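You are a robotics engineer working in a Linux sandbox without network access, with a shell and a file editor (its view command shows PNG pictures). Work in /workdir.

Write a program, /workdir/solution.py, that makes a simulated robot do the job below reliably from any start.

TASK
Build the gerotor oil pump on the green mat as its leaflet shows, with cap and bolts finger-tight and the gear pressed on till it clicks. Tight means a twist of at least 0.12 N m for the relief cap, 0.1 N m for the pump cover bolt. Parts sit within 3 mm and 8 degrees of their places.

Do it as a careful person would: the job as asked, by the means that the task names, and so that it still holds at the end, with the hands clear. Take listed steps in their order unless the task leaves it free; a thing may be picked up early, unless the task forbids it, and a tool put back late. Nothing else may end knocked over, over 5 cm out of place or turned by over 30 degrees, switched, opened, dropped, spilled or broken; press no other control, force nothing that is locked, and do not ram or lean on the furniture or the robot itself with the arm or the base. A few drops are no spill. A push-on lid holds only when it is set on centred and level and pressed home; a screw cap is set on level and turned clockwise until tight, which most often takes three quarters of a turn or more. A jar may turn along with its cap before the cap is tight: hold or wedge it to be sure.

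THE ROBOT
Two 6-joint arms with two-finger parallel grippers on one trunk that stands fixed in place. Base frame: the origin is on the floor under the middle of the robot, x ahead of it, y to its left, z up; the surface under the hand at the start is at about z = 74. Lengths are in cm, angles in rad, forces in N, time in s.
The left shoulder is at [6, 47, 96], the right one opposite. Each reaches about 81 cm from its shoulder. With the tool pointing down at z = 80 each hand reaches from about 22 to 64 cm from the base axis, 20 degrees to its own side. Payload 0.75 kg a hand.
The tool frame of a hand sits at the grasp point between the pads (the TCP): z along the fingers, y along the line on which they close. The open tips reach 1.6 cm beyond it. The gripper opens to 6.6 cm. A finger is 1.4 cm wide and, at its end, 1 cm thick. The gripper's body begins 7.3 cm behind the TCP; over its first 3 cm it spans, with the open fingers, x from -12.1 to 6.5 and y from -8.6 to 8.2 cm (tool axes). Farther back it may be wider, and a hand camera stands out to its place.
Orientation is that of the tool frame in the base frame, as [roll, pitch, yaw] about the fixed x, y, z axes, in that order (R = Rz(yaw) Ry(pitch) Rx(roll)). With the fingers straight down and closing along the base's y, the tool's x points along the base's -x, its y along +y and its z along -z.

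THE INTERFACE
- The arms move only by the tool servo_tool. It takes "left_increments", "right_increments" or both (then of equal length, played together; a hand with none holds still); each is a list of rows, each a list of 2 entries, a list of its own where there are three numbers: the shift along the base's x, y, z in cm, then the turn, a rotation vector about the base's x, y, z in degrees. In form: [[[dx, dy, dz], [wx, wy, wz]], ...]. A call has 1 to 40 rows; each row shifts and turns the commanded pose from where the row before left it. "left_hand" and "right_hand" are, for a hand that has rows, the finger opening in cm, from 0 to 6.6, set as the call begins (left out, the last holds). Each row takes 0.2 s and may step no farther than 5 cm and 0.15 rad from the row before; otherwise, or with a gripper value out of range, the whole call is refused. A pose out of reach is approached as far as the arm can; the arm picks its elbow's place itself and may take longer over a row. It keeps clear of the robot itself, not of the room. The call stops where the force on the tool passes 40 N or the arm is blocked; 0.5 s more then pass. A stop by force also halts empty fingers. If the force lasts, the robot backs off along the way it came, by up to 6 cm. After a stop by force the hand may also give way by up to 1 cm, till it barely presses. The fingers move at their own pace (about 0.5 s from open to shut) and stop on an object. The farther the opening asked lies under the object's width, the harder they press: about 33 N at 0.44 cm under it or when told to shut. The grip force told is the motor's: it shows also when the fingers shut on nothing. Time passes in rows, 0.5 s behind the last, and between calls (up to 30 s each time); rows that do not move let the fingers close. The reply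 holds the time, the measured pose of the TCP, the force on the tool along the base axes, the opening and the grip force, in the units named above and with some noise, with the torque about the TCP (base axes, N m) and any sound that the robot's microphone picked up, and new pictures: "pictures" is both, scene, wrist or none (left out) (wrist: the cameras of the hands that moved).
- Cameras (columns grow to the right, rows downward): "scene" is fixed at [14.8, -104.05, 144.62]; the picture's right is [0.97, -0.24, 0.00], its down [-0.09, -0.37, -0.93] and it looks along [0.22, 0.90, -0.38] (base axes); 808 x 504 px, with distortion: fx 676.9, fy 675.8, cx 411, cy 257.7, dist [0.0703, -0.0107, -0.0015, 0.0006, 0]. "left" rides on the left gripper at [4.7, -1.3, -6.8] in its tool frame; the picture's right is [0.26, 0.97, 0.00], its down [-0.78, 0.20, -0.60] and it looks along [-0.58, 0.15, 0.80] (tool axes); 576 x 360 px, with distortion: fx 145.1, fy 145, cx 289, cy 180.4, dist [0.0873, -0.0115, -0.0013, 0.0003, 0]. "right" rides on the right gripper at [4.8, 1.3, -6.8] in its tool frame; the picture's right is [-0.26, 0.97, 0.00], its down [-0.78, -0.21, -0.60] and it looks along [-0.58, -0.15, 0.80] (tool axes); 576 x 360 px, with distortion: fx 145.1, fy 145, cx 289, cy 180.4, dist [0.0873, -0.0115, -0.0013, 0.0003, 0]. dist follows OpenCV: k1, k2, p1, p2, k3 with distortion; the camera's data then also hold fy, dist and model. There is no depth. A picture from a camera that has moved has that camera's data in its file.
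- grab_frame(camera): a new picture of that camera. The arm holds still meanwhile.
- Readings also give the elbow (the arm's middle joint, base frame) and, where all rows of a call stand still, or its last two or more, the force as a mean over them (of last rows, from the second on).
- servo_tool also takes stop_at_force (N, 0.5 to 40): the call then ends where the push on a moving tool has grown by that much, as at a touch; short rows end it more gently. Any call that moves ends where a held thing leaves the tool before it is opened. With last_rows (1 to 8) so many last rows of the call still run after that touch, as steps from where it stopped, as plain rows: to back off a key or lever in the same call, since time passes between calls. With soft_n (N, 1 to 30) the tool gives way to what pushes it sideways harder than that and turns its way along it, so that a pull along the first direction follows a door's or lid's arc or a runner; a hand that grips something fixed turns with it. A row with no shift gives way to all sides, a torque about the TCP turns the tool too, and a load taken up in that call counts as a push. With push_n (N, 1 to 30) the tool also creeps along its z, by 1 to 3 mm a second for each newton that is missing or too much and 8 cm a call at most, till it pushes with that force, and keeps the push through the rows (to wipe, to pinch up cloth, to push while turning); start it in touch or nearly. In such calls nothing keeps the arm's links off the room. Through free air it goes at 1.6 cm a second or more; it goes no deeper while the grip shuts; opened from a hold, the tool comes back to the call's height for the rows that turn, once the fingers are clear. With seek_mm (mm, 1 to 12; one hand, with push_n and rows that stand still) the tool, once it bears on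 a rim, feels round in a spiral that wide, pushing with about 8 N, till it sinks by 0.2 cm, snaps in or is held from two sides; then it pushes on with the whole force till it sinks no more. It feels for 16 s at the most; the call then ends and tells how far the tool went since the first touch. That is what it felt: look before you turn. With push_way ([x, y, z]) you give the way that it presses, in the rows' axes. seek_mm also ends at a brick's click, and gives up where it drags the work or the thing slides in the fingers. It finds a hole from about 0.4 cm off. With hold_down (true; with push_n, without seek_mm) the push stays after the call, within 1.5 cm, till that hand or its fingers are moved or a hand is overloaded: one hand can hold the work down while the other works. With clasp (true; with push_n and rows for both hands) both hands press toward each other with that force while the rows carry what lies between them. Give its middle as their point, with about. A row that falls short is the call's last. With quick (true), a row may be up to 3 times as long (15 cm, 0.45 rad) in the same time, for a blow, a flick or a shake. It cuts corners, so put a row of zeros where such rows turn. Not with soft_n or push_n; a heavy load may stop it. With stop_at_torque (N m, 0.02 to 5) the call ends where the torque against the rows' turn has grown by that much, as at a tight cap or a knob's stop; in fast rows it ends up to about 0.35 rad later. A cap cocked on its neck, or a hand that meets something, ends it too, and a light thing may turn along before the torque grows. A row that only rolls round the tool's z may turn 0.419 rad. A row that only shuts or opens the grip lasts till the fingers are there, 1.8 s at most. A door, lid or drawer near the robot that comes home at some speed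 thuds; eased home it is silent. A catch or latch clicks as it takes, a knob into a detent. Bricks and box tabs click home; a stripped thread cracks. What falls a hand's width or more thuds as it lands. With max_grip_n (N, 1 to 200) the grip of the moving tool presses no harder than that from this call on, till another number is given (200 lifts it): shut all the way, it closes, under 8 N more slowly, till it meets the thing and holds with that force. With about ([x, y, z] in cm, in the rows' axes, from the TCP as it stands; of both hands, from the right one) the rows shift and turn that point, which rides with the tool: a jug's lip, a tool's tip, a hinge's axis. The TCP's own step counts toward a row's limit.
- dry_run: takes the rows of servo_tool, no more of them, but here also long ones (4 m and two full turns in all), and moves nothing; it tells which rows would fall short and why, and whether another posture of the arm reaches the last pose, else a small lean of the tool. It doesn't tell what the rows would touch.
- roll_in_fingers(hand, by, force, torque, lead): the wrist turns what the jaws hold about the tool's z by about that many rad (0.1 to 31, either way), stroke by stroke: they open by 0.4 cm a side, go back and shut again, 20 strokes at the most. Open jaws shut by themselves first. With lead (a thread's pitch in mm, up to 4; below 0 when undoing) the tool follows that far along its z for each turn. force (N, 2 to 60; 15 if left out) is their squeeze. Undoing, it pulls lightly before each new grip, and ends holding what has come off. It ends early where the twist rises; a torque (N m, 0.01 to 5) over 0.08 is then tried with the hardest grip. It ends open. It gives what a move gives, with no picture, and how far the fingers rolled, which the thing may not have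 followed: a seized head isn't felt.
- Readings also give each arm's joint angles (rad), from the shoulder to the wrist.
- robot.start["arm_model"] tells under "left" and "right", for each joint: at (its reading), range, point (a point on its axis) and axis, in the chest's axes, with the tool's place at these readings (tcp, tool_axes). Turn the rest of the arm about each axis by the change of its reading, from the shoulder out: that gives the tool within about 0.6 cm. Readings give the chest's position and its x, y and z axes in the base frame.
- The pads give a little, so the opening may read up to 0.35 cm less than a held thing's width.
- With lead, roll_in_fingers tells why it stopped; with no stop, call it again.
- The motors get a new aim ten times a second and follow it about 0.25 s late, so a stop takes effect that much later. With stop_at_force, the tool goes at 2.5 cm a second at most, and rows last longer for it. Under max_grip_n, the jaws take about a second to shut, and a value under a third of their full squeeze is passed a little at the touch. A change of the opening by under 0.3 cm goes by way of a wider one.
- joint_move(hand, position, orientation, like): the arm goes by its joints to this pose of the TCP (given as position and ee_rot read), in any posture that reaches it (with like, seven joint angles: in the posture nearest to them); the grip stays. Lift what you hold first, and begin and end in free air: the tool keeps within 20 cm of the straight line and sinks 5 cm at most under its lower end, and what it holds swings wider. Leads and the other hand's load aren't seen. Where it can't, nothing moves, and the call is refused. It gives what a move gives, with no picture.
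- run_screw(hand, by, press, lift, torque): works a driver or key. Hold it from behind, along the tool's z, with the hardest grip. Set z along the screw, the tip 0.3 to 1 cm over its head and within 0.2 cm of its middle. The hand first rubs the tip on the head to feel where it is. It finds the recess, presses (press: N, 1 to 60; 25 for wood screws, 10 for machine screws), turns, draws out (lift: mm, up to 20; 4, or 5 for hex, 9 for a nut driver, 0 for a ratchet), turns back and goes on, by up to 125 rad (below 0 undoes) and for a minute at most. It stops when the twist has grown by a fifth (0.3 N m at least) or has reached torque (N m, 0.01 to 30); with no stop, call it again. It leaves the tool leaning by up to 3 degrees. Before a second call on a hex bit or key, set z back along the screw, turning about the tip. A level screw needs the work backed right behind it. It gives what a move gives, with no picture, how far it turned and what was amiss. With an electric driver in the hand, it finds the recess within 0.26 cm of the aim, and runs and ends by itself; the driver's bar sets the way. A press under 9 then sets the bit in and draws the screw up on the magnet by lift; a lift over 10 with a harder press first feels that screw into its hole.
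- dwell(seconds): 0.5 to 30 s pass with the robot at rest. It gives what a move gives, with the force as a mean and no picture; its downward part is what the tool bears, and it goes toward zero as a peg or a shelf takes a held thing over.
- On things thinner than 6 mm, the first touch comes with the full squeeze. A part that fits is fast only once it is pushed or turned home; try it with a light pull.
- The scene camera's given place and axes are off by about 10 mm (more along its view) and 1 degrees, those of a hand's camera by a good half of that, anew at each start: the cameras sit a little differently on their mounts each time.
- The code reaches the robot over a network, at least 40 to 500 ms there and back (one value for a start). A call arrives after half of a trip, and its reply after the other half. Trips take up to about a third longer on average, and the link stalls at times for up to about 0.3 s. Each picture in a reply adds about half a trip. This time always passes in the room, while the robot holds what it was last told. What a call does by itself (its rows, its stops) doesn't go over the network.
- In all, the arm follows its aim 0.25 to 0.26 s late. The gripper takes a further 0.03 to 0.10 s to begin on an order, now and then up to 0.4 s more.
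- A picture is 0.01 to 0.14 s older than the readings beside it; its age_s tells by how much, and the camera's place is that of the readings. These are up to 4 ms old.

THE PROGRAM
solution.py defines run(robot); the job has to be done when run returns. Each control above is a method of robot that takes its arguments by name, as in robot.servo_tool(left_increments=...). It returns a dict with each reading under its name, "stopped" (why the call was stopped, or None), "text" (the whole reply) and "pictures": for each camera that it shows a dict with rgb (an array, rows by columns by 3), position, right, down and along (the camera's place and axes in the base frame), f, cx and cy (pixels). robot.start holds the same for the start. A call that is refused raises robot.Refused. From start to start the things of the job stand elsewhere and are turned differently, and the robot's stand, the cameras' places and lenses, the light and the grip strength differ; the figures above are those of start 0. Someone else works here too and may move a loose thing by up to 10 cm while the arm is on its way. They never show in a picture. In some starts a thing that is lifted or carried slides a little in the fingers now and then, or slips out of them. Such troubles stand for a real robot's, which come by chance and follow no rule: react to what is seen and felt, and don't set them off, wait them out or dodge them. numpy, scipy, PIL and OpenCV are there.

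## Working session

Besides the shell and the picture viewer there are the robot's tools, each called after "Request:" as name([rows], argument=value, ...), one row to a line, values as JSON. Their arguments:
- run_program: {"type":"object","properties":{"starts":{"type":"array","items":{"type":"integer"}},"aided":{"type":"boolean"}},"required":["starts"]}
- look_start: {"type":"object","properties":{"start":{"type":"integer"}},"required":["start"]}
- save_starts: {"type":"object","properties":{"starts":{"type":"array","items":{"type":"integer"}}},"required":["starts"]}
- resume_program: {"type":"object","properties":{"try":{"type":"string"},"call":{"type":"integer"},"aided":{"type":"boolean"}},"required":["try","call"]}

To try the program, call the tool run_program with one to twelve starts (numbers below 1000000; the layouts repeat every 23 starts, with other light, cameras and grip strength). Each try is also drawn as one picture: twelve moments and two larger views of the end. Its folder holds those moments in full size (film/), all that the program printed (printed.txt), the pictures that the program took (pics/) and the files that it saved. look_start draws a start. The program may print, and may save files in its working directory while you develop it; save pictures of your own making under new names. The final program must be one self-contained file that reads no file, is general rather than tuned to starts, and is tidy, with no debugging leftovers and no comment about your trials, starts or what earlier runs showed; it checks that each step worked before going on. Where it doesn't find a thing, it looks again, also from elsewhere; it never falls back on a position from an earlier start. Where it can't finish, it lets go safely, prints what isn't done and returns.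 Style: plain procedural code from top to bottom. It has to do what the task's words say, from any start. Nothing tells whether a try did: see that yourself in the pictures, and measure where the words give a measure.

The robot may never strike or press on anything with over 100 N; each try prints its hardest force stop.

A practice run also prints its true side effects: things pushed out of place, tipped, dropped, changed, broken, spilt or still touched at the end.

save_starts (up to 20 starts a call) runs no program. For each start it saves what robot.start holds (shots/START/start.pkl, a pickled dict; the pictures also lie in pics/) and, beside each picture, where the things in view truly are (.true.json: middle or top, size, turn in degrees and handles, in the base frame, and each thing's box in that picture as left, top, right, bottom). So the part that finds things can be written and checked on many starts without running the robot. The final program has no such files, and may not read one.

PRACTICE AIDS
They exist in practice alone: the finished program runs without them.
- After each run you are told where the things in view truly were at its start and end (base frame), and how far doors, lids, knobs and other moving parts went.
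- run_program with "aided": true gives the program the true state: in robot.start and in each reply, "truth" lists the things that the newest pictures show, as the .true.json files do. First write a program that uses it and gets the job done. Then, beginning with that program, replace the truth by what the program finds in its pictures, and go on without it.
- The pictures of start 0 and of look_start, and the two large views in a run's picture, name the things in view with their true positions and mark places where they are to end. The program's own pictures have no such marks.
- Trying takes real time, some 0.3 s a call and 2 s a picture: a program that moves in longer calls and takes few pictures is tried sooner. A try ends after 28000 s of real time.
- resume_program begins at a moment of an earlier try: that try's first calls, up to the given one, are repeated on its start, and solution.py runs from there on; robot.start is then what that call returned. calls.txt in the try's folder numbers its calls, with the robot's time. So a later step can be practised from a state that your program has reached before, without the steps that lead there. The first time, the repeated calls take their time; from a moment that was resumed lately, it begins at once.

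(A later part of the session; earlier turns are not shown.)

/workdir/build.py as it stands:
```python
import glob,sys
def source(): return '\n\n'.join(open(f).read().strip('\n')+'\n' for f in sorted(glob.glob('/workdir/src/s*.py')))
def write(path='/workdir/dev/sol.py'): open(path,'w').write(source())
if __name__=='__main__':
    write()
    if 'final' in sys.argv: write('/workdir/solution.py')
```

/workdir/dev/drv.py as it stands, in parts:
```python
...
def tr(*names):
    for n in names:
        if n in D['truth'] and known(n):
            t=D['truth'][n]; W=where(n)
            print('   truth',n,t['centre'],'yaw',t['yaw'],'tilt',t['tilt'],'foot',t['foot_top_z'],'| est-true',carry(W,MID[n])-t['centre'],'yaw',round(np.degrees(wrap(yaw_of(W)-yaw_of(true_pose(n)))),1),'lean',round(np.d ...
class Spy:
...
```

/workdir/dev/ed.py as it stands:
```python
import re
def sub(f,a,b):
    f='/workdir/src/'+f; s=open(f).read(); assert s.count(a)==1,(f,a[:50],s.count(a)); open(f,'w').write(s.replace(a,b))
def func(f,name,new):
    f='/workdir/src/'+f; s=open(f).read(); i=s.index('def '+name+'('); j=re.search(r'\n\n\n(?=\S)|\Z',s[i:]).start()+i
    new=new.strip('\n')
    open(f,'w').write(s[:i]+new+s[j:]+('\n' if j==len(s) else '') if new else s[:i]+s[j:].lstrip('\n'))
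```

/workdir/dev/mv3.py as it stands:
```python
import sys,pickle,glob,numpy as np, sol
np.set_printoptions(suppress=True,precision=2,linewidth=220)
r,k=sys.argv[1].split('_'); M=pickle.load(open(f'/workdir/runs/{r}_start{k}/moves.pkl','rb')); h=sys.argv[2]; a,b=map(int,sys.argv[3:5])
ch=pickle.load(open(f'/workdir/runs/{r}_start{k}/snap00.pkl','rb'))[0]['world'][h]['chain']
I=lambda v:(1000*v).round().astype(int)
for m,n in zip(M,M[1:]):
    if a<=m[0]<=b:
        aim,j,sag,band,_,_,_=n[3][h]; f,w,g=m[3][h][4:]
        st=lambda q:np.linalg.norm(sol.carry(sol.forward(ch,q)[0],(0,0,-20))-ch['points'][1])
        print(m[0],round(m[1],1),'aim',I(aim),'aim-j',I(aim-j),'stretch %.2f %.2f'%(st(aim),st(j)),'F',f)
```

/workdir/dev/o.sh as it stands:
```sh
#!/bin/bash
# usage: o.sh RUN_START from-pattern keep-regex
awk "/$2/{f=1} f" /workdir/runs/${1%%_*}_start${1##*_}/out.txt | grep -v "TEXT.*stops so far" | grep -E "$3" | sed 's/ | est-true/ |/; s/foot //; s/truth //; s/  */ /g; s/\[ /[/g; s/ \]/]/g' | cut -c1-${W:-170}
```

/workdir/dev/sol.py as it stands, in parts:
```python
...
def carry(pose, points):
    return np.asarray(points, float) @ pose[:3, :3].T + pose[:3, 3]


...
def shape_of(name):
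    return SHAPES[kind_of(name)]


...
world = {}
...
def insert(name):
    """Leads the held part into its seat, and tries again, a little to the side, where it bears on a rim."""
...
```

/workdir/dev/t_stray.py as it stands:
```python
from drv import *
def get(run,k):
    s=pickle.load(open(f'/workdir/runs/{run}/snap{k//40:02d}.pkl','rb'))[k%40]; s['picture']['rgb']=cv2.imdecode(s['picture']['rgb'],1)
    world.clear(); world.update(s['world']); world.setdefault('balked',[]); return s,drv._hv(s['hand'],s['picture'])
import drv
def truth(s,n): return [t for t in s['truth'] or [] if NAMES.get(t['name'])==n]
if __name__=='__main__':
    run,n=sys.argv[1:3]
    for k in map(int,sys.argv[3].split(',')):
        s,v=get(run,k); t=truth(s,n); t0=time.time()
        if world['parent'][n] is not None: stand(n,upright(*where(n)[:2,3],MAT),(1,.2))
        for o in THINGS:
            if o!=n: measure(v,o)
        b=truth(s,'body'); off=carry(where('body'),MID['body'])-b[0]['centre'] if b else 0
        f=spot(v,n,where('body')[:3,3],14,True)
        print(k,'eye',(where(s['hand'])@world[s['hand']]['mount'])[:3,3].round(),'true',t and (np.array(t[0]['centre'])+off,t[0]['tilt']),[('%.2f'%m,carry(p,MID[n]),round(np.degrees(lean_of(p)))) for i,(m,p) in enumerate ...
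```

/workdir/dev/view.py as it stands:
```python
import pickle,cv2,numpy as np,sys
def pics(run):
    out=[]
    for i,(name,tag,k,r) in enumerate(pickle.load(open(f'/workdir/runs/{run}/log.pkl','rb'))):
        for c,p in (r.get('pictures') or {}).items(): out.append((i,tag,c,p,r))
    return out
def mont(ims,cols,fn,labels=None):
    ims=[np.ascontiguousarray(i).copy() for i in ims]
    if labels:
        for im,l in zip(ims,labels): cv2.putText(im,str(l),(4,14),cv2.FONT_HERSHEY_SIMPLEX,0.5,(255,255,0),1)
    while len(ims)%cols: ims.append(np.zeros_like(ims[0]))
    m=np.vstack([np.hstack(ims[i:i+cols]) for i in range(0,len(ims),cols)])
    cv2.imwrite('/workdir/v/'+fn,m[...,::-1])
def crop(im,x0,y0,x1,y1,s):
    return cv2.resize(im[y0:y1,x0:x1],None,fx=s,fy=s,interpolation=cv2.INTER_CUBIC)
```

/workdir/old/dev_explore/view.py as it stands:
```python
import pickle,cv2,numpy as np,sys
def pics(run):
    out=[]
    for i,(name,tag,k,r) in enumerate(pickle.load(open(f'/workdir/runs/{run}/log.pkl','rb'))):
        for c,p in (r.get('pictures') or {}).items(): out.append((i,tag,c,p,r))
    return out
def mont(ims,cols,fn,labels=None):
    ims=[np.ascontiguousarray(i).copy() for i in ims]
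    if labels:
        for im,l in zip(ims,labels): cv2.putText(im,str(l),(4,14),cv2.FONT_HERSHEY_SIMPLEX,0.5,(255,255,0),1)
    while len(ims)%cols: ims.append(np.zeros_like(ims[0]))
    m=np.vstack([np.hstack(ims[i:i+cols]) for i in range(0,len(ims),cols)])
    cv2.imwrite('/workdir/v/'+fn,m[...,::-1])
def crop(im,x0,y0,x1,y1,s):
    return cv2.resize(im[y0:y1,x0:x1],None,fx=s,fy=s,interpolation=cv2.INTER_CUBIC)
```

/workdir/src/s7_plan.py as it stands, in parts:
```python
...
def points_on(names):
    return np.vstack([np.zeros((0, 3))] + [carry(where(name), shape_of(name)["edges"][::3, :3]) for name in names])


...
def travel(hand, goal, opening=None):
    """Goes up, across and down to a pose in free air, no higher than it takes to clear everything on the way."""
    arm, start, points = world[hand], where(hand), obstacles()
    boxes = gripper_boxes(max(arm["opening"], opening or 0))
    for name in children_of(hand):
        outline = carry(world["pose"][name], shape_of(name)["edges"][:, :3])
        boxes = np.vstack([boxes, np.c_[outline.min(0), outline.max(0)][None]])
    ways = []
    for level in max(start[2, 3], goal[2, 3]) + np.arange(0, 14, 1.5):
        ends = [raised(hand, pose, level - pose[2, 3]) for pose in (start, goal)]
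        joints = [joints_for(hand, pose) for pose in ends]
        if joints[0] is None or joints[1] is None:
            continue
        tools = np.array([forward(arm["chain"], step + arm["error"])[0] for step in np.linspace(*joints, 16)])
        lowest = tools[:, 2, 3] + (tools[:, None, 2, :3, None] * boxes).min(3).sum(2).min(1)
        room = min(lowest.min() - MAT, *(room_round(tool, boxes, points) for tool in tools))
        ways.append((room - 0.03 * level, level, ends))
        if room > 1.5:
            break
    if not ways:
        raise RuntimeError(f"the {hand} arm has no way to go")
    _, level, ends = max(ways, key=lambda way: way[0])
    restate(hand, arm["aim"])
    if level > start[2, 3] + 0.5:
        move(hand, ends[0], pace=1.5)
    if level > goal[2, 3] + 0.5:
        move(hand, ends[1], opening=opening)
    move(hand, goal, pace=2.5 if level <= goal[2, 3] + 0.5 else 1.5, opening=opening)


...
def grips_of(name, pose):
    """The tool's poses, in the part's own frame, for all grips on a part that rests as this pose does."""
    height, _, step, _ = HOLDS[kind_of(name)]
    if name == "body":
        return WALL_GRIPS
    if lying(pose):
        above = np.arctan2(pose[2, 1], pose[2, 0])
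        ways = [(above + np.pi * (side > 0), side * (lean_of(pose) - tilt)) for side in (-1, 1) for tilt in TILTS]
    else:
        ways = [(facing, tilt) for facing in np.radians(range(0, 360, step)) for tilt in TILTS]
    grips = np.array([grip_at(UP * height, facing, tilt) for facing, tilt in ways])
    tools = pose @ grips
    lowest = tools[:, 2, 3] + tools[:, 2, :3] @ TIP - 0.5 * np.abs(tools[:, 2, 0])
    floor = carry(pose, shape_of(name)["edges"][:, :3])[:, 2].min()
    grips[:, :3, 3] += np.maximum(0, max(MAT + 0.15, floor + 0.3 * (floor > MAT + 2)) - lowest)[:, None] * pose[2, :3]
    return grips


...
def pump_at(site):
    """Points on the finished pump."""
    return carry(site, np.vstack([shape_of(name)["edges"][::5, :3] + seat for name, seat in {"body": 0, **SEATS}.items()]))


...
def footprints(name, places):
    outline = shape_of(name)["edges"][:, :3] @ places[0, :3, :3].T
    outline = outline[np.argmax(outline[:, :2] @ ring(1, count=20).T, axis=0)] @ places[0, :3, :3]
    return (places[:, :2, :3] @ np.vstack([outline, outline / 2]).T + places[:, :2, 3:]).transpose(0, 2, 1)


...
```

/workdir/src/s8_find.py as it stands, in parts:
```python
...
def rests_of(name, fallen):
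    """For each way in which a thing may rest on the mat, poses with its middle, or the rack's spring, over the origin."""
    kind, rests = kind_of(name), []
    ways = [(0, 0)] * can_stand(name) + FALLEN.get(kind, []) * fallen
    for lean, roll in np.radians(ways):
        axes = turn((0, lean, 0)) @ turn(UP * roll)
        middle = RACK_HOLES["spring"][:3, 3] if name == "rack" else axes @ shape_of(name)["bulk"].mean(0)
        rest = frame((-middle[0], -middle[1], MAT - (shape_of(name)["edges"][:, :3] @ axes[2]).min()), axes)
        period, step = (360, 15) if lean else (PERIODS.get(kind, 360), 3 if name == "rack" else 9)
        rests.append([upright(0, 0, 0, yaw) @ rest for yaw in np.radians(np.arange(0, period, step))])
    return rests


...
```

View /workdir/v/a.png

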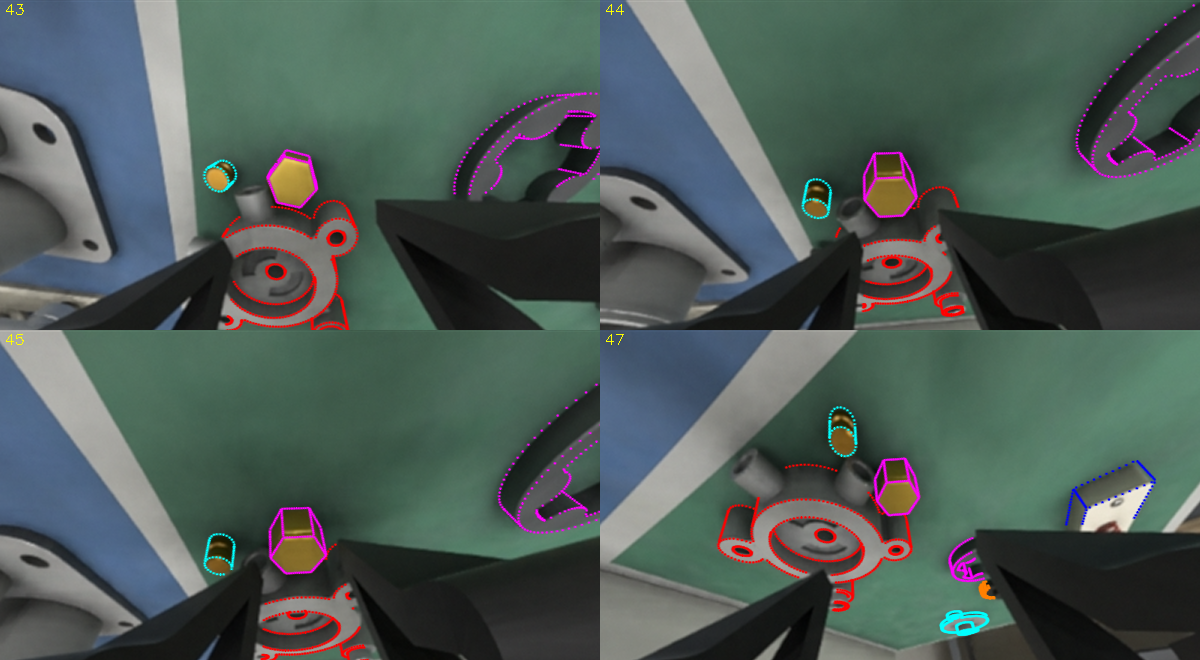

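```bash
cd /workdir; sed -n 1,84p src/s3_parts.py; sed -n '/^def make_shape/,/^def /p' src/s2_shape.py; grep -n '"edges"\]' src/*.py | cut -c1-60
```

```text
# ---------------------------------------------------------------- the kit and the gripper

MAT = 74.0
BODY_TOP, POCKET_FLOOR, ECCENTRIC = 2.76, 1.38, 0.29
TOWER, TOWER_TOP, NECK_TOP = (0.0, 5.83), 3.15, 4.1
EAR, PLATE, BOSS_TOP, SHAFT_TOP, RACK_TOP = 4.9, 0.62, 2.0, 5.5, 2.0


def outer_teeth(angle):
    angle = wrap(angle, 2 * np.pi / 5)
    chord = 0.82 ** 2 - (2.36 * np.sin(angle)) ** 2
    return np.minimum(2.2, np.where(chord > 0, 2.36 * np.cos(angle) - np.sqrt(np.abs(chord)), 9))


def ears(radius, foot, top, kind):
    return [(ring(radius, (side * EAR, 0), 36), foot, top, kind) for side in (-1, 1)]


def port(angle):
    return box(3.5, 5.5, -0.8, 0.8) @ turn(UP * angle)[:2, :2].T, 0.3, 1.9, "blank"


SHAPES = {kind: make_shape(prisms) for kind, prisms in {
    "body": [(ring(4.0), 0, BODY_TOP, "solid"), *ears(1.12, 0, BODY_TOP, "solid"),
             (box(-4.6, 4.6, -0.8, 0.8), 0, BODY_TOP, "blank"), (box(-0.7, 0.7, 3.5, 5.5), 0, 1.8, "blank"),
             port(-np.pi / 3), port(-2 * np.pi / 3),
             (ring(1.3, TOWER), 0, TOWER_TOP, "solid"), (ring(0.91, TOWER, 36), TOWER_TOP, NECK_TOP, "solid"),
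             (ring(0.675, TOWER, 30), 1, NECK_TOP, "hole"),
             (ring(2.865, (ECCENTRIC, 0)), POCKET_FLOOR, BODY_TOP, "hole"),
             (ring(0.635, count=30), -0.1, POCKET_FLOOR, "hole"), *ears(0.45, 0.5, BODY_TOP, "hole")],
    "outer rotor": [(ring(2.75), 0, 1.4, "solid"), (ring(outer_teeth), -0.1, 1.4, "hole")],
    "inner rotor": [(ring(0.6), -1.1, 0, "solid"), (ring(lambda a: 1.5 + 0.31 * np.cos(4 * a), count=80), 0, 1.38, "solid"),
                    (ring(0.6), 1.38, 3.6, "solid"), (ring(0.49), 3.6, SHAFT_TOP, "solid")],
    "plunger": [(ring(0.59), 0, 1.55, "solid")],
    "spring": [(ring(0.55), 0, 2.35, "solid")],
    "cap": [(hexagon(2.17), 0, 1.9, "solid")],
    "cover": [(ring(3.99), 0, PLATE, "solid"), *ears(1.12, 0, PLATE, "solid"),
              (box(-4.6, 4.6, -0.7, 0.7), 0, PLATE, "blank"), (ring(1.38), PLATE, BOSS_TOP, "solid"),
              (ring(0.66), -0.1, BOSS_TOP, "hole"), *ears(0.46, -0.1, PLATE, "hole")],
    "bolt": [(ring(0.4), -1.5, 0, "solid"), (ring(0.85, count=30), 0, 0.18, "solid"), (hexagon(1.3), 0.18, 1.1, "solid")],
    "gear": [(ring(lambda a: 2.14 + 0.17 * np.clip(1.3 * np.cos(24 * a), -1, 1), count=192), 0, 0.95, "solid"),
             (ring(1.09), 0.95, 1.77, "solid"), (ring(0.57), -0.1, 1.77, "hole")],
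    "rack": [(box(-2.85, 23.0, -1.6, 1.6, 0.3), 0, RACK_TOP, "solid")],
}.items()}
THINGS = ["body", "cover", "outer rotor", "gear", "rack", "cap", "inner rotor", "bolt 1", "bolt 2", "plunger", "spring"]
# Where the parts stand in the rack, and where they end on the body, in the order of the leaflet.
RACK_HOLES = {"inner rotor": upright(0, 0, RACK_TOP, 0.44), "bolt 1": upright(8.1, 0, RACK_TOP, np.pi / 6),
              "bolt 2": upright(13.6, 0, RACK_TOP, np.pi / 6), "spring": upright(19.6, 0, 0.9)}
SEATS = {"outer rotor": (ECCENTRIC, 0, POCKET_FLOOR), "inner rotor": (0, 0, POCKET_FLOOR), "plunger": (*TOWER, 0.6),
         "spring": (*TOWER, 2.2), "cap": (*TOWER, 3.15), "cover": (0, 0, BODY_TOP), "bolt 1": (-EAR, 0, 3.48),
         "bolt 2": (EAR, 0, 3.48), "gear": (0, 0, POCKET_FLOOR + 3.55)}

TIP = np.array([0.19, 0.0, 1.67])
# Cuts through a finger in the tool's frame: z, x from and to, y from and to (outward from the opening).
FINGER = [(1.67, -0.3, 0.67, 0.0, 0.22), (-1.33, -1.36, 1.29, 0.15, 1.48), (-4.2, -2.4, 1.9, 0.2, 4.2)]
FINGER_EDGES = [((0.48, 0.0, 1.67), (-0.1, 0.0, 1.67)), ((-0.371, 0.02, 1.46), (-1.567, 0.341, -1.93)),
                ((0.716, 0.305, 1.46), (1.166, 1.23, -0.73))]


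def kind_of(name):
    return name.rstrip(" 12")


def shape_of(name):
    return SHAPES[kind_of(name)]


def finger_solids(opening):
    """The corners of four convex pieces that make up the two fingers."""
    return [np.array([(x, side * (opening / 2 + y), z) for z, x0, x1, y0, y1 in cuts for x in (x0, x1) for y in (y0, y1)])
            for side in (-1, 1) for cuts in zip(FINGER, FINGER[1:])]


def finger_outline(opening):
    """The fingers' edges against the background, and the way out at each point."""
    edges, outward = [], []
    for side in (-1, 1):
        for label, (ends, way) in enumerate(zip(FINGER_EDGES, ((0, 0, 1), (0, -1, 0), (0, 1, 0)))):
            a, b = (np.array(ends) + (0, opening / 2, 0)) * (1, side, 1)
            points = np.linspace(a, b, int(length(b - a) / 0.1))
            edges.append(np.c_[points, np.tile([*(b - a) / length(b - a), label + 5 * side, 1.0], (len(points), 1))])
            outward.append(np.tile(np.multiply(way, (1, side, 1)), (len(points), 1)))
    return np.vstack(edges), np.vstack(outward)

def make_shape(prisms):
    """Prisms are (outline, foot, top, kind). Kinds: solid, hole, and blank for a solid whose edges are not used."""
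    outlines = np.vstack([prism[0] for prism in prisms])
    corner = outlines.min(0) - 0.2
    size = np.ceil((outlines.max(0) + 0.2 - corner) / CELL).astype(int)[::-1]
    low, high = np.full(size, 99, np.float32), np.full(size, -99, np.float32)
    for outline, foot, top, kind in prisms:
        inside = np.zeros(size, np.uint8)
        cv2.fillPoly(inside, [np.rint((outline - corner) / CELL * 16).astype(np.int32)], 1, shift=4)
        inside = inside > 0
        if kind == "hole":
            high[inside] = np.minimum(high[inside], foot)
        else:
            low[inside], high[inside] = np.minimum(low[inside], foot), np.maximum(high[inside], top)
    kernel = np.ones((3, 3), np.uint8)
    shape = {"corner": corner, "solid": (low, high), "walls": [],
             "core": (cv2.dilate(low, kernel) + 0.02, cv2.erode(high, kernel) - 0.02),
             "bounds": np.array([[*corner, low.min()], [*(outlines.max(0) + 0.2), high.max()]])}
    edges = []
    for number, (outline, foot, top, kind) in enumerate(prisms):
        if kind == "blank":
            continue
        along = np.c_[np.roll(outline, -1, 0) - outline, np.zeros(len(outline))]
        middle = np.c_[outline, np.zeros(len(outline))] + along / 2
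        along /= np.linalg.norm(along, axis=1, keepdims=True)
        outward = np.cross(along, UP) * (-1 if kind == "hole" else 1)
        shape["walls"].append((outline, outward, foot, top, number))
        for level, height in enumerate((foot, top)):
            points = middle + UP * height
            count = sum(filled(shape, points + 0.06 * (a * outward + b * UP)).astype(int)
                        for a in (-1, 1) for b in (-1, 1))
            label = np.full(len(points), 3 * number + level)
            edges.append(np.c_[points, along, label, np.where(count == 1, 1.0, 0.25)][count % 2 == 1])
    shape["edges"] = np.vstack(edges)
    grid = np.meshgrid(*(np.arange(a + 0.05, b, 0.16) for a, b in shape["bounds"].T))
    grid = np.stack(grid, -1).reshape(-1, 3)
    shape["bulk"] = grid[filled(shape, grid)]
    return shape


def hidden_by(shape, points, eye):
src/s2_shape.py:69:    shape["edges"] = np.vstack(edges)
src/s2_shape.py:94:    edges = [shape["edges"]]
src/s4_fit.py:134:        view["edges"] = edge_map(view["ton
src/s4_fit.py:135:    padded = np.pad(view["edges"], ((reach
src/s5_world.py:200:    points = carry(view["back"] @ relate
src/s7_plan.py:31:    return np.vstack([np.zeros((0, 3))] + 
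src/s7_plan.py:71:        outline = carry(world["pose"][name
src/s7_plan.py:155:    floor = carry(pose, shape_of(name)["e
src/s7_plan.py:218:    return carry(site, np.vstack([shape_o
src/s7_plan.py:277:    outline = shape_of(name)["edges"][:, 
src/s8_find.py:114:        rest = frame((-middle[0], -middle
```

```bash
cd /workdir/dev; export OMP_NUM_THREADS=1 OPENBLAS_NUM_THREADS=1; grep -n "^def box" -A8 ../src/s2_shape.py; python3 - <<'EOF'
from ed import *
sub('s2_shape.py','''    shape["edges"] = np.vstack(edges)
''','''    blanks = [np.insert(prism[0], 2, height, axis=1) for prism in prisms if prism[3] == "blank" for height in prism[1:3]]
    shape["edges"], shape["rims"] = np.vstack(edges), np.vstack([edge[:, :3] for edge in edges] + blanks)
''')
sub('s7_plan.py','shape_of(name)["edges"][::3, :3]','shape_of(name)["rims"][::3]')
sub('s7_plan.py','outline = carry(world["pose"][name], shape_of(name)["edges"][:, :3])','outline = carry(world["pose"][name], shape_of(name)["rims"])')
sub('s7_plan.py','floor = carry(pose, shape_of(name)["edges"][:, :3])','floor = carry(pose, shape_of(name)["rims"])')
sub('s7_plan.py','shape_of(name)["edges"][::5, :3] + seat','shape_of(name)["rims"][::5] + seat')
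sub('s7_plan.py','outline = shape_of(name)["edges"][:, :3] @','outline = shape_of(name)["rims"] @')
sub('s8_find.py','(shape_of(name)["edges"][:, :3] @ axes[2])','(shape_of(name)["rims"] @ axes[2])')
EOF
python3 ../build.py; cat t_pb.py; python3 t_pb.py 026_start884 43
```

```text
20:def box(x0, x1, y0, y1, spacing=0.2):
21-    return polygon([(x0, y0), (x1, y0), (x1, y1), (x0, y1)], spacing)
22-
23-
24-def hexagon(flats):
25-    return polygon(ring(flats / np.sqrt(3), count=6), 0.1)
26-
27-
28-def filled(shape, points, layer="solid"):
from lay import *
run=sys.argv[1]; ims=[]
for k in map(int,sys.argv[2].split(',')):
    S=pickle.load(open(f'/workdir/runs/{run}/snap{k//40:02d}.pkl','rb')); s=S[k%40]
    world.clear(); world.update(s.get('after',s['world']))
    print('pic',k,'call',s['call'],'body',where('body')[:2,3],np.degrees(yaw_of(where('body'))).round())
    for bother in (1.5,2.5):
        c,site,way=best_site(world['main'],bother); print('  best_site',bother,round(c,2),site[:2,3],np.degrees(yaw_of(site)).round(),way,'present',site_costs(world['main'],where('body')[None]), 'right',best_site('right',bother)[0].round(2))
    lane=lane_of(world['main'],'body'); print('  lane',loose_near(lane,1.3,'body'))
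    p=best_shift('body'); print('  shift',round(p[0],2),p[1],p[3] is not None and (p[3][:2,3],site_costs(world['main'],p[3][None])), 'hemmed',hemmed_in(site),hemmed_in(where('body')))
    im=top(k,5.0,(380,425))
    for P,col in ((site,(0,200,0)),(p[3],(255,0,255))):
        if P is not None:
            for q in carry(P,shape_of('body')['edges'][::3,:3]): cv2.circle(im,(int((42-q[1])*5),int((92-q[0])*5)),0,col,-1)
    ims.append(im)
cv2.imwrite('../v/a.png',np.hstack(ims)[...,::-1])
pic 43 call 215 body [ 60.92 -20.33] -35.0
  best_site 1.5 3.16 [ 44.98 -18.56] -30.0 ['outer rotor'] present [28.55] right 3.16
  best_site 2.5 4.16 [ 44.98 -18.56] -30.0 ['outer rotor'] present [28.55] right 4.16
  lane ['plunger', 'cap']
  shift 5.33 right (array([ 44.98, -18.56]), array([0.])) hemmed [] ['cap', 'plunger']
```

```bash
cd /workdir; W=200 dev/o.sh 026_825 "fit outer rotor" "^#|Trouble|  at |lost|lowered|TEXT|STOP|in hand|^ *(body|outer rotor) \[|spot|regained" | head -40; grep -E "^  pic" runs/026_start825/out.txt | awk '$4>20' | head -14 | cut -c1-120
```

```text
# fit outer rotor @133
# inspect outer rotor @133
 spot outer rotor 0.72[49.6 17.8 74.]t0
 spot outer rotor 0.74[49.5 17.8 74.]t0
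# pick left outer rotor [0. -0.2 2.5]t0 @144
 lowered 0.00 miss [0.02 0.03] p 0.0
 in hand outer rotor [0.35 0.01 2.61] axis [-0. -0. -1.] w 5.46
 in hand outer rotor [0.35 0.01 2.61] axis [-0. -0. -1.] w 5.46
# insert outer rotor @159
 STOP 162 stopped in row 9 (left hand): the held thing left the tool; the commanded pose is now the measured one
Trouble: the outer rotor slipped out of the fingers @163
 lost at [42.33 10.05 81.26] body [42.58 10.06] t 296.1
 at drive < turn_joints < move < travel < insert < fit
# back_off @163
# regain outer rotor @167
# check_home outer rotor 0.20 @171
 regained outer rotor None [42.33 10.21 74.]
# inspect outer rotor @184
 spot outer rotor
 spot outer rotor
 spot outer rotor
 spot outer rotor
 spot outer rotor
 spot outer rotor
 spot outer rotor
 spot outer rotor
 spot outer rotor
Trouble: the outer rotor was not found @226
 at inspect
# back_off @226
# regain outer rotor @230
# check_home outer rotor 0.20 @234
 regained outer rotor None [42.33 10.21 74.]
# inspect outer rotor @249
 spot outer rotor
 spot outer rotor
 spot outer rotor
 spot outer rotor
 spot outer rotor
 spot outer rotor
  pic 3 call 28 left rack:0.87/420/1 inner rotor:0.71/74/1 outer rotor:0.82/95/3 bolt 1:0.71/24/0 bolt 2:0.82/28/0 cap:0
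  pic 4 call 30 left outer rotor:0.89/158/1 cap:0.88/46/0 plunger:0.77/22/0 body:0.87/410/1 cover:0.86/91/2 outer rotor:
  pic 5 call 32 left cover:0.89/186/1 body:0.75/39/0 cap:0.00/7/1 cover:0.89/186/1 body:0.76/40/0
  pic 6 call 39 right cap:0.91/12/1 plunger:0.50/36/1
  pic 7 call 43 right cover:0.73/10/3 rack:0.41/222/2 cap:0.77/21/0 inner rotor:0.44/172/3 plunger:0.56/45/1
  pic 8 call 50 left outer rotor:0.75/211/2 bolt 2:0.67/64/0 body:0.68/118/1 rack:0.62/234/2 bolt 1:0.69/33/0 cap:0.77/5
  pic 9 call 52 left outer rotor:0.74/229/0 body:0.46/201/1 rack:0.63/136/1 cover:0.80/57/0 cap:0.76/47/1 bolt 2:0.70/20
  pic 10 call 58 left outer rotor:0.72/237/0 body:0.42/238/0 cover:0.77/62/0 cap:0.74/52/0 rack:0.60/65/1 plunger:0.75/3
  pic 11 call 60 left outer rotor:0.73/228/0 body:0.34/222/0 rack:0.56/66/1 cover:0.67/40/1 cap:0.77/31/0 plunger:0.77/3
  pic 12 call 63 left 
  pic 13 call 67 left 
  pic 14 call 78 left cover:0.85/262/0 outer rotor:0.75/209/0 cap:0.69/105/1 plunger:0.72/50/0
  pic 15 call 85 right cap:0.92/8/1 plunger:0.61/33/0
  pic 16 call 89 right body:0.66/511/1 plunger:0.58/35/1 cap:0.77/17/1
```

```bash
cd /workdir/dev; export OMP_NUM_THREADS=1 OPENBLAS_NUM_THREADS=1; grep -E "^  pic" ../runs/026_start825/out.txt | awk '$4>160 && $4<226' | cut -c1-110; python3 - <<'EOF'
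from t_stray import *
s,v=get('026_start825',33); print(truth(s,'outer rotor'),truth(s,'body'))
EOF
python3 show.py 026_start825 31,32,33,35 wn
```

```text
  pic 31 call 171 left body:0.84/369/0 outer rotor:0.40/178/0 rack:0.80/335/0 bolt 1:0.70/42/0 bolt 2:0.77/61/
  pic 32 call 172 left body:0.68/425/0 outer rotor:0.58/191/4 outer rotor:0.59/188/4 outer rotor:0.57/187/4 ou
  pic 33 call 176 left body:0.58/547/0 outer rotor:0.49/209/3 outer rotor:0.48/213/2 outer rotor:0.49/209/3 ou
  pic 34 call 181 left body:0.63/529/0 outer rotor:0.50/210/3 outer rotor:0.52/216/3 outer rotor:0.53/221/3 ou
  pic 35 call 184 left body:0.60/554/1 outer rotor:0.43/208/2 outer rotor:0.46/215/3 outer rotor:0.46/218/3 ou
  pic 36 call 189 left body:0.71/486/1 cover:0.86/167/0 rack:0.53/6/3 cap:0.85/64/0 plunger:0.85/8/0
  pic 37 call 193 left body:0.76/464/0 cover:0.85/24/0 rack:0.69/317/1 cap:0.54/38/0 bolt 1:0.62/45/0 bolt 2:0
  pic 38 call 197 left body:0.86/314/0 cover:0.88/36/0 gear:0.76/185/0 rack:0.77/288/1 cap:0.86/38/0 inner rot
  pic 39 call 200 left body:0.83/340/0 cover:0.76/7/1 gear:0.75/38/0 rack:0.85/279/0 cap:0.67/84/0 inner rotor
  pic 40 call 204 left body:0.85/302/1 cover:0.88/215/0 gear:0.76/84/1 rack:0.76/317/3 cap:0.86/56/0 inner rot
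  pic 41 call 211 right body:0.64/349/1 cover:0.67/4/0 cap:0.68/15/0 plunger:0.71/28/0
  pic 42 call 215 right body:0.66/126/1 cover:0.56/43/0 gear:0.51/140/1 rack:0.60/87/0 cap:0.59/29/0 plunger:0
  pic 43 call 219 right body:0.71/303/1 cover:0.57/40/0 gear:0.66/64/0 rack:0.61/385/0 cap:0.58/30/0 inner rot
[{'name': 'outer rotor', 'centre': [45.9, 14.7, 76.3], 'size': [5.5, 5.6, 1.4], 'yaw': 3.0, 'tilt': 43, 'foot_top_z': [73.2, 79.5]}] [{'name': 'pump body', 'centre': [41.8, 10.1, 76.0], 'size': [12.0, 12.2, 4.1], 'yaw': 151.0, 'tilt': 0, 'foot_top_z': [74.0, 78.1]}]
```

View /workdir/v/a.png

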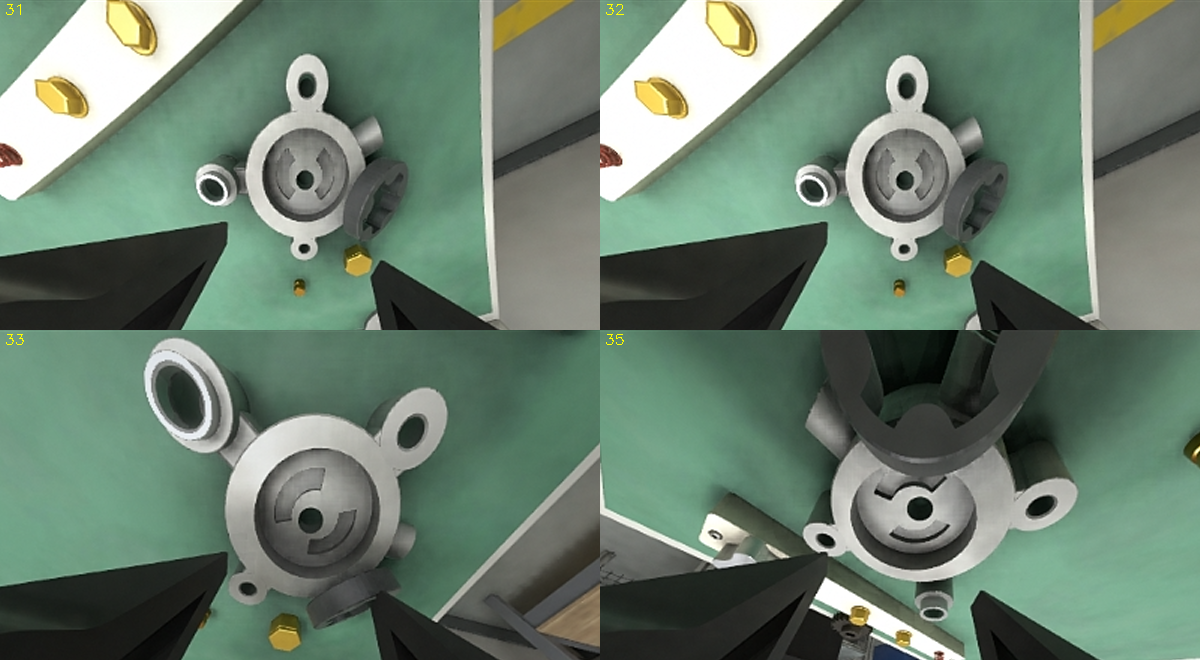

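```bash
cd /workdir; python3 - <<'EOF'
import glob,re
n=0
for f in sorted(glob.glob('runs/0[12][0-9]*/out.txt')):
    L=open(f).read().split('\n')
    if not any(l.startswith('# fit') or l.startswith('# pick') for l in L): continue
    if int(f[5:8])<18: continue
    n+=1
    ok=any('pump is built' in l for l in L)
    picks=sum(l.startswith('# pick') for l in L)
    ev=[]
    for i,l in enumerate(L):
        if 'slipped out' in l and l.startswith('Trouble'):
            at=[x for x in L[i+1:i+3] if x.strip().startswith('at ')]
            lost=[x for x in L[i+1:i+3] if 'lost at' in x]
            ev.append(l[13:].split(' slipped')[0]+':'+(at[0].split('move <')[-1].split('turn_joints <')[-1][:32] if at else '')+(re.sub(r' +',' ',lost[0][11:]) if lost else ''))
    print(f[5:17].split('/')[0],'OK' if ok else 'FAIL',picks,ev if ev else '') if ev or not ok else None
print(n)
EOF
```

```text
019_start12 FAIL 1 
019_start13 FAIL 2 
019_start6 FAIL 4 
019_start7 FAIL 2 
020_start13 FAIL 11 
020_start26 FAIL 1 
020_start42 FAIL 2 
020_start52 FAIL 14 
020_start6 FAIL 9 
020_start7 FAIL 2 
020_start98 FAIL 10 ['inner rotor: withdraw < pick < fetch < fit']
022_start107 OK 17 ['body: travel < put < shift < place_bo [45.7 15.28 80.72] body [47.96 17.85] t 416.8']
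022_start212 FAIL 28 
022_start288 FAIL 12 
023_start141 FAIL 11 
023_start157 FAIL 11 
023_start171 FAIL 16 
023_start269 FAIL 11 
024_start212 FAIL 90 
024_start376 FAIL 9 
024_start400 OK 14 ['outer rotor: withdraw < pick < fetch < fit [ 52.08 -12.39 76.17] body [ 54.06 -29.68] t 323.3']
024_start477 FAIL 11 
024_start526 FAIL 13 
025_start600 OK 13 ['gear: travel < insert < fit [43.54 5.78 84.85] body [45.01 16.04] t 1433.7']
026_start552 OK 18 ['cap:    at drive < pause < picture_b [ 43.66 -16.44 78.73] body [46.84 10.77] t 765.3']
026_start652 FAIL 13 ['body: withdraw < pick < shift < place [51.79 6.7 78.49] body [50.61 3.41] t 254.7']
026_start800 FAIL 5 
026_start825 FAIL 3 ['outer rotor: travel < insert < fit [42.33 10.05 81.26] body [42.58 10.06] t 296.1']
026_start884 FAIL 12 ['body: withdraw < pick < shift < place [ 60.75 -16.96 77.97] body [ 61.34 -20.17] t 241.3']
56
```

```bash
cd /workdir; W=170 dev/o.sh 026_727 "fit plunger" "^#|Trouble|  at |lowered|TEXT|STOP|in hand|^ *(spring|cap|plunger) \[|regained|seated" | awk '/screw_in/{exit} {print}' | head -90
```

```text
# fit plunger @199
# inspect plunger @199
# pick left plunger [-0.2 0. 2.6]t14 @204
 lowered 0.10 miss [-0.1 0.14] p 0.0
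 in hand plunger [0.43 0. 2.34] axis [-0.25 -0. -0.97] w 1.06
 in hand plunger [0.43 0. 2.34] axis [-0.25 -0. -0.97] w 1.06
# insert plunger @222
 in hand plunger [0.44 0.01 2.37] axis [-0.25 -0. -0.97] w 1.06
 lowered 0.01 miss [-0.09 0.04] p 2.3
# check_home plunger @241
 seated True [0. 5.83 0.6] lean 0 yaw -60
# fit spring @246
# pick left spring [-0.2 0. 3.1]t14 @246
 lowered -0.09 miss [0.02 0.01] p 2.3
 lowered -0.00 miss [-0.09 0.09] p 2.2
 lowered 0.05 miss [0.02 0.01] p 0.0
 in hand spring [1.08 0.02 3.44] axis [-0.26 -0.01 -0.97] w 0.99
 in hand spring [1.08 0.02 3.44] axis [-0.26 -0.01 -0.97] w 0.99
# insert spring @279
 in hand spring [1.12 0.04 3.57] axis [-0.26 -0.01 -0.97] w 0.99
 lowered 0.67 miss [-0.17 0.17] p 4.0
 in hand spring [1.11 0.04 3.58] axis [-0.26 -0.01 -0.97] w 0.99
 lowered 0.65 miss [-0.03 0.08] p 4.4
 in hand spring [1.08 0.06 3.57] axis [-0.26 -0.01 -0.97] w 0.99
 lowered 0.24 miss [-0.12 0.03] p 4.7
# check_home spring @312
 seated True [0. 5.83 2.2] lean 0 yaw 40
# fit cap @313
# inspect cap @313
# pick right cap [-0.2 0.4 2.7]t27 @320
 lowered -0.04 miss [-0.07 -0.17] p 0.0
 in hand cap [0.84 -0.02 2.52] axis [-0.45 0.01 -0.89] w 2.16
 in hand cap [0.84 -0.02 2.52] axis [-0.45 0.01 -0.89] w 2.16
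# put right cap [38.8 10. 74.]t0 @340
 in hand cap [0.83 -0.03 2.53] axis [-0.44 0.01 -0.9] w 2.16
 lowered 0.31 miss [-0.11 -0.06] p 4.9
# inspect cap @359
# pick left cap [0.1 -0.2 2.6]t0 @362
 lowered -0.04 miss [-0.09 -0.04] p 1.0
 in hand cap [0.29 0.01 2.57] axis [0. 0. -1.] w 2.14
 in hand cap [0.29 0.01 2.57] axis [0. 0. -1.] w 2.14
# insert cap @387
 in hand cap [0.29 0.01 2.6] axis [0.01 0. -1.] w 2.14
 lowered 1.28 miss [-0.24 0.21] p 6.6
 in hand cap [0.29 0.01 2.57] axis [0.01 0. -1.] w 2.17
 lowered 1.30 miss [-0.19 0.1] p 6.6
 in hand cap [0.3 0.01 2.5] axis [0.01 0. -1.] w 2.17
 lowered 1.36 miss [-0.23 0.17] p 7.1
 in hand cap [0.3 0.01 2.48] axis [0.01 0. -1.] w 2.17
 lowered 1.31 miss [-0.14 0.22] p 5.6
 in hand cap [0.3 0.01 2.48] axis [0.01 0. -1.] w 2.17
 lowered 1.33 miss [-0.39 0.13] p 4.1
 in hand cap [0.31 0. 2.47] axis [0.01 0. -1.] w 2.17
Trouble: the cap did not go in @445
 at insert < fit
# back_off @445
# set_down left cap @449
# put left cap [34.7 16.8 74.]t0 @449
 in hand cap [0.3 0.01 2.45] axis [0.01 0. -1.] w 2.17
 lowered 0.32 miss [-0.03 0.06] p 6.3
# regain cap @464
 regained cap None [34.7 16.84 73.99]
# regain spring @468
# check_home spring 0.20 @471
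 seated False [-0.02 5.82 2.2] lean 0 yaw 40
 regained spring None [44.34 15.31 74.]
# inspect spring @484
# fit cap @496
# fit spring @496
# inspect spring @496
# pick left spring [-1.4 0. 1.5]t90 @500
 lowered 0.08 miss [0.04 0.04] p 0.0
 in hand spring [-1.46 0.01 1.54] axis [1. -0.01 0.01] w 1.03
 in hand spring [-1.46 0.01 1.54] axis [1. -0.01 0.01] w 1.03
# put left spring [40.1 11.4 74.5]t90 @519
 not seen in hand spring
 in hand spring [-1.46 0.01 1.54] axis [1. -0.01 0.01] w 1.03
 lowered 0.22 miss [-0.03 0.06] p 4.1
# inspect spring @534
# pick left spring [-1.4 0. 1.5]t90 @543
 lowered 0.07 miss [0. 0.06] p 2.4
 in hand spring [-1.65 -0. 1.44] axis [1. 0. -0.] w 1.04
 in hand spring [-1.65 -0. 1.44] axis [1. 0. -0.] w 1.04
# put left spring [40.1 11.4 74.5]t90 @561
 in hand spring [-1.67 0.01 1.51] axis [1. -0. -0.01] w 1.04
 lowered 0.12 miss [0. 0.09] p 1.9
# inspect spring @577
# pick left spring [-1.1 -0. 2.8]t50 @584
 lowered 0.31 miss [0. 0.16] p 4.5
 lowered 0.37 miss [0.06 0.14] p 4.1
```

```bash
cd /workdir; for r in 751 873; do grep -B14 -A3 "Trouble" runs/026_start$r/out.txt | grep -vE "^  pic|TEXT" | sed 's/ | est-true/ |/; s/foot //; s/truth //; s/  */ /g' | cut -c1-150 | tail -24; echo ======; done; for r in 552 676 701 776 849; do grep "Trouble" runs/026_start$r/out.txt | sed "s/^/$r /"; done
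```

```text
 outer rotor [44.1, 4.8, 74.7] yaw 15.0 tilt 0 [74.0, 75.4] | [ 0.15 -0.16 -0. ] yaw 0.2 lean 0.0 
# inspect body @121
 spot body 0.85[51.8 12.8 74. ]t0
 body [50.9, 13.7, 76.0] yaw 44.0 tilt 0 [74.0, 78.1] | [ 0.27 -0.13 0.06] yaw 0.5 lean 0.0 
# pick left body [-1.2 3.2 3.3]t0 @125
 lowered 0.67 miss [-0.23 0.2 ] p 5.8
Trouble: the fingers met something on their way to the body @139
 at descend < pick < shift < place_body
# back_off @139
# inspect body @143
--
 in hand spring [ 0.3 -0.01 3.28] axis [ 0. 0. -1.] w 1.01
 spring [23.0, 9.4, 77.3] yaw -45.0 tilt 1 [76.1, 78.5] | [ 0.27 -0.06 -0.07] yaw -0.1 lean 0.7 
 lowered 0.25 miss [ 0.02 -0. ] p 4.3
 spring [23.2, 9.1, 75.2] yaw -45.0 tilt 0 [74.0, 76.4] | [-0.01 -0. -0. ] yaw 0.3 lean 0.0 
# inspect spring @453
 spot spring 0.80[23.2 9.1 74. ]t0
 spring [23.2, 9.1, 75.2] yaw -45.0 tilt 0 [74.0, 76.4] | [-0.04 0.01 -0. ] yaw 47.3 lean 0.0 
# pick left spring [ 0. -0.2 3. ]t0 @456
 lowered 0.43 miss [-0.01 0.04] p 5.0
Trouble: the fingers met something on their way to the spring @469
 at descend < pick < fetch < fit
# back_off @469
# regain spring @473
======
# check_home bolt 1 @798
 seated True [-4.9 0. 3.48] lean 0 yaw 143
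 bolt 1 [34.0, -11.0, 77.3] yaw -109.0 tilt 0 [76.0, 78.6] | [ 0.56 0.11 -0. ] yaw -155.7 lean 0.1 
 body [39.0, -11.5, 76.0] yaw -18.0 tilt 0 [74.0, 78.1] | [0.52 0.05 0.07] yaw 0.5 lean 0.1 
 bolt 1 [34.0, -11.0, 77.3] yaw -109.0 tilt 0 [76.0, 78.6] | [ 0.56 0.11 -0. ] yaw -155.7 lean 0.1 
 body [39.0, -11.5, 76.0] yaw -18.0 tilt 0 [74.0, 78.1] | [0.52 0.05 0.07] yaw 0.5 lean 0.1 
# fit bolt 2 @799
# pick right bolt 2 [-0.1 0.2 2.3]t0 @799
 lowered -0.26 miss [-0.01 0.03] p 0.6
 lowered 0.74 miss [-0.1 -0.14] p 4.6
Trouble: the fingers met something on their way to the bolt 2 @822
 at descend < pick < fetch < fit
# back_off @822
# regain bolt 2 @826
======
552 Trouble: the plunger is not where it was @330
552 Trouble: the cap slipped out of the fingers @466
676 Trouble: the outer rotor is not where it was @154
```

```bash
cd /workdir; W=150 dev/o.sh 026_727 "check_home plunger" "^#|(spring|plunger) \[.*yaw" | head -16;  echo; W=150 dev/o.sh 026_751 "fit spring" "^#|Trouble|lowered|in hand|spring \[.*yaw" | head -30; echo; W=150 dev/o.sh 026_873 "fit bolt 2" "^#|Trouble|lowered|pic|bolt 2 \[.*yaw" | head -10; cd dev;  python3 mv3.py 026_873 right 804 822 | cut -c1-130
```

```text
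# check_home plunger @241
 plunger [44.6, 14.8, 75.4] yaw 123.0 tilt 0 [74.6, 76.2] | [-0.22 0.59 0.01] yaw -137.2 lean 0.2 
# fit spring @246
# pick left spring [-0.2 0. 3.1]t14 @246
 spring [43.7, -5.0, 79.4] yaw -45.0 tilt 7 [78.1, 80.7] | [-0.05 0.52 0.04] yaw -2.0 lean 0.6 
 spring [43.7, -5.0, 79.4] yaw -45.0 tilt 7 [78.1, 80.7] | [-0.05 0.52 0.04] yaw -2.0 lean 0.6 
# insert spring @279
 spring [44.6, 14.8, 82.2] yaw 87.0 tilt 7 [80.9, 83.4] | [-0.21 0.76 -0.23] yaw -1.5 lean 0.3 
 spring [44.7, 14.6, 79.3] yaw 88.0 tilt 5 [78.0, 80.5] | [-0.3 0.77 -0.35] yaw -1.8 lean 0.6 
 spring [44.8, 14.6, 80.1] yaw 88.0 tilt 6 [78.8, 81.3] | [-0.21 0.79 -0.37] yaw -1.6 lean 0.6 
 spring [44.6, 14.7, 79.2] yaw 85.0 tilt 12 [77.9, 80.5] | [-0.19 0.73 -0.76] yaw 0.8 lean 1.0 
# check_home spring @312
 spring [44.5, 15.3, 78.7] yaw 88.0 tilt 49 [77.4, 79.9] | [-0.11 0.11 -1.3] yaw -1.6 lean 0.2 
# fit cap @313
# inspect cap @313
# pick right cap [-0.2 0.4 2.7]t27 @320

# fit spring @411
# pick right spring [0. 0.2 3.]t0 @411
 lowered -0.01 miss [-0.01 -0.02] p 0.9
 in hand spring [0.32 -0. 3.27] axis [-0.01 -0. -1.] w 1.01
 spring [43.8, -4.8, 79.6] yaw -45.0 tilt 1 [78.4, 80.8] | [0.2 -0.13 0.01] yaw -0.2 lean 0.5 
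 in hand spring [0.32 -0. 3.27] axis [-0.01 -0. -1.] w 1.01
 spring [43.8, -4.8, 79.6] yaw -45.0 tilt 1 [78.4, 80.8] | [0.2 -0.13 0.01] yaw -0.2 lean 0.5 
# put right spring [23.4 9.1 74.]t0 @434
 in hand spring [0.3 -0.01 3.28] axis [0. 0. -1.] w 1.01
 spring [23.0, 9.4, 77.3] yaw -45.0 tilt 1 [76.1, 78.5] | [0.27 -0.06 -0.07] yaw -0.1 lean 0.7 
 lowered 0.25 miss [0.02 -0.] p 4.3
 spring [23.2, 9.1, 75.2] yaw -45.0 tilt 0 [74.0, 76.4] | [-0.01 -0. -0.] yaw 0.3 lean 0.0 
# inspect spring @453
 spring [23.2, 9.1, 75.2] yaw -45.0 tilt 0 [74.0, 76.4] | [-0.04 0.01 -0.] yaw 47.3 lean 0.0 
# pick left spring [0. -0.2 3.]t0 @456
 lowered 0.43 miss [-0.01 0.04] p 5.0
Trouble: the fingers met something on their way to the spring @469
# back_off @469
# regain spring @473
 spring [23.2, 9.1, 75.2] yaw -45.0 tilt 0 [74.0, 76.4] | [0. 0. 0.] yaw 45.7 lean 0.0 
# inspect spring @477
 spring [23.2, 9.1, 75.2] yaw -45.0 tilt 0 [74.0, 76.4] | [-0.04 0.03 -0.] yaw 43.2 lean 0.0 
# fit spring @485
# inspect spring @485
 spring [23.2, 9.1, 75.2] yaw -45.0 tilt 0 [74.0, 76.4] | [0.04 -0.03 -0.] yaw 46.3 lean 0.0 
# pick left spring [0.2 -0. 3.]t0 @489
 lowered -0.05 miss [0.17 0.04] p 0.0
 in hand spring [-0.08 0.01 2.89] axis [0.01 0. -1.] w 0.99
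 spring [23.2, 8.8, 78.9] yaw -57.0 tilt 0 [77.7, 80.1] | [0.12 -0.09 -0.3] yaw 73.4 lean 0.2 
 in hand spring [-0.08 0.01 2.89] axis [0.01 0. -1.] w 0.99

# fit bolt 2 @799
# pick right bolt 2 [-0.1 0.2 2.3]t0 @799
 pic 147 call 803 right body:0.57/197/1 bolt 2:0.79/47/0 rack:0.79/184/1 cap:0.66/134/1 cover:0.43/38/1
 pic 148 call 805 right body:0.55/175/1 bolt 2:0.75/52/0 rack:0.79/179/0 cap:0.61/126/0 cover:0.36/15/0
 lowered -0.26 miss [-0.01 0.03] p 0.6
 lowered 0.74 miss [-0.1 -0.14] p 4.6
Trouble: the fingers met something on their way to the bolt 2 @822
 at descend < pick < fetch < fit
# back_off @822
# regain bolt 2 @826
804 1357.1 aim [-992 1075  658   19 1421   16] aim-j [  3 -16   3  -5 -10   8] stretch 58.97 58.99 F [-10.2, -16.3, 2.9]
805 1358.1 aim [-992 1075  658   19 1421   16] aim-j [  3 -16   3  -5  -8   7] stretch 58.97 58.99 F [-8.4, -14.4, 3.3]
806 1359.6 aim [-991 1075  676   19 1419   16] aim-j [  0 -16 -11  -2  10  -3] stretch 58.84 58.76 F [0.6, 2.0, 1.6]
807 1360.6 aim [-995 1075  654   19 1436   16] aim-j [ -4 -18  -2  -2  -3  -5] stretch 59.00 58.98 F [-12.2, -18.7, 0.3]
808 1361.5 aim [-996 1075  654   19 1430   16] aim-j [ -4 -18  -2  -2  -4  -2] stretch 59.00 58.99 F [4.0, 4.7, 1.3]
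809 1362.5 aim [-996 1075  654   19 1438   16] aim-j [ -4 -18  -8   0   5  -2] stretch 59.00 58.94 F [7.1, 9.5, 0.9]
810 1363.6 aim [-996 1085  654   19 1418   16] aim-j [ -4  -7 -15   0   1  -2] stretch 59.00 58.90 F [4.2, 6.2, 2.0]
811 1364.7 aim [-991 1094  654   19 1409   16] aim-j [  1  -1 -17   1   4  -2] stretch 59.00 58.88 F [-1.6, -2.6, 2.8]
812 1365.9 aim [-990 1102  654   19 1413   16] aim-j [  2   6 -25  -2  14  -1] stretch 59.00 58.82 F [0.3, 2.7, 4.0]
813 1367.1 aim [-990 1107  654   19 1414   16] aim-j [  2 -13   0  -1  -4  -3] stretch 59.00 59.00 F [-10.6, -14.7, 2.4]
814 1368.3 aim [-994 1088  651   19 1418   17] aim-j [ -1 -31  -6  -2   1  -2] stretch 59.01 58.97 F [10.3, 16.3, -0.8]
815 1369.4 aim [-994 1022  651   19 1465   17] aim-j [ -2 -55 -13   0   6  -1] stretch 59.01 58.93 F [1.6, 2.7, -6.2]
816 1370.6 aim [-998 1073  667   24 1422   22] aim-j [ -4 -26  23   3 -23   2] stretch 58.91 59.07 F [-8.8, -13.6, 3.1]
817 1371.6 aim [-998 1073  673   24 1418   22] aim-j [ -4 -24  22   3 -16   0] stretch 58.86 59.02 F [4.2, 5.8, 2.8]
818 1372.5 aim [-998 1073  673   24 1429   22] aim-j [ -3 -21   3   1   2   0] stretch 58.86 58.88 F [6.8, 7.9, 2.1]
819 1373.5 aim [-998 1073  663   24 1434   22] aim-j [ -3 -23  -3   1   1  -1] stretch 58.93 58.91 F [-5.9, -7.5, -0.8]
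820 1374.5 aim [-998 1073  653   24 1437   22] aim-j [ -3 -24 -11   2   0  -1] stretch 59.00 58.92 F [-7.2, -12.3, 0.8]
821 1375.7 aim [-993 1084  653   24 1410   22] aim-j [  2 -14  -3   0 -10  -1] stretch 59.00 58.98 F [-10.1, -15.7, 2.7]
822 1376.9 aim [-992 1093  653   24 1424   22] aim-j [  2  -5 -10  -2   7   1] stretch 59.00 58.93 F [-1.3, -1.3, 1.9]
```

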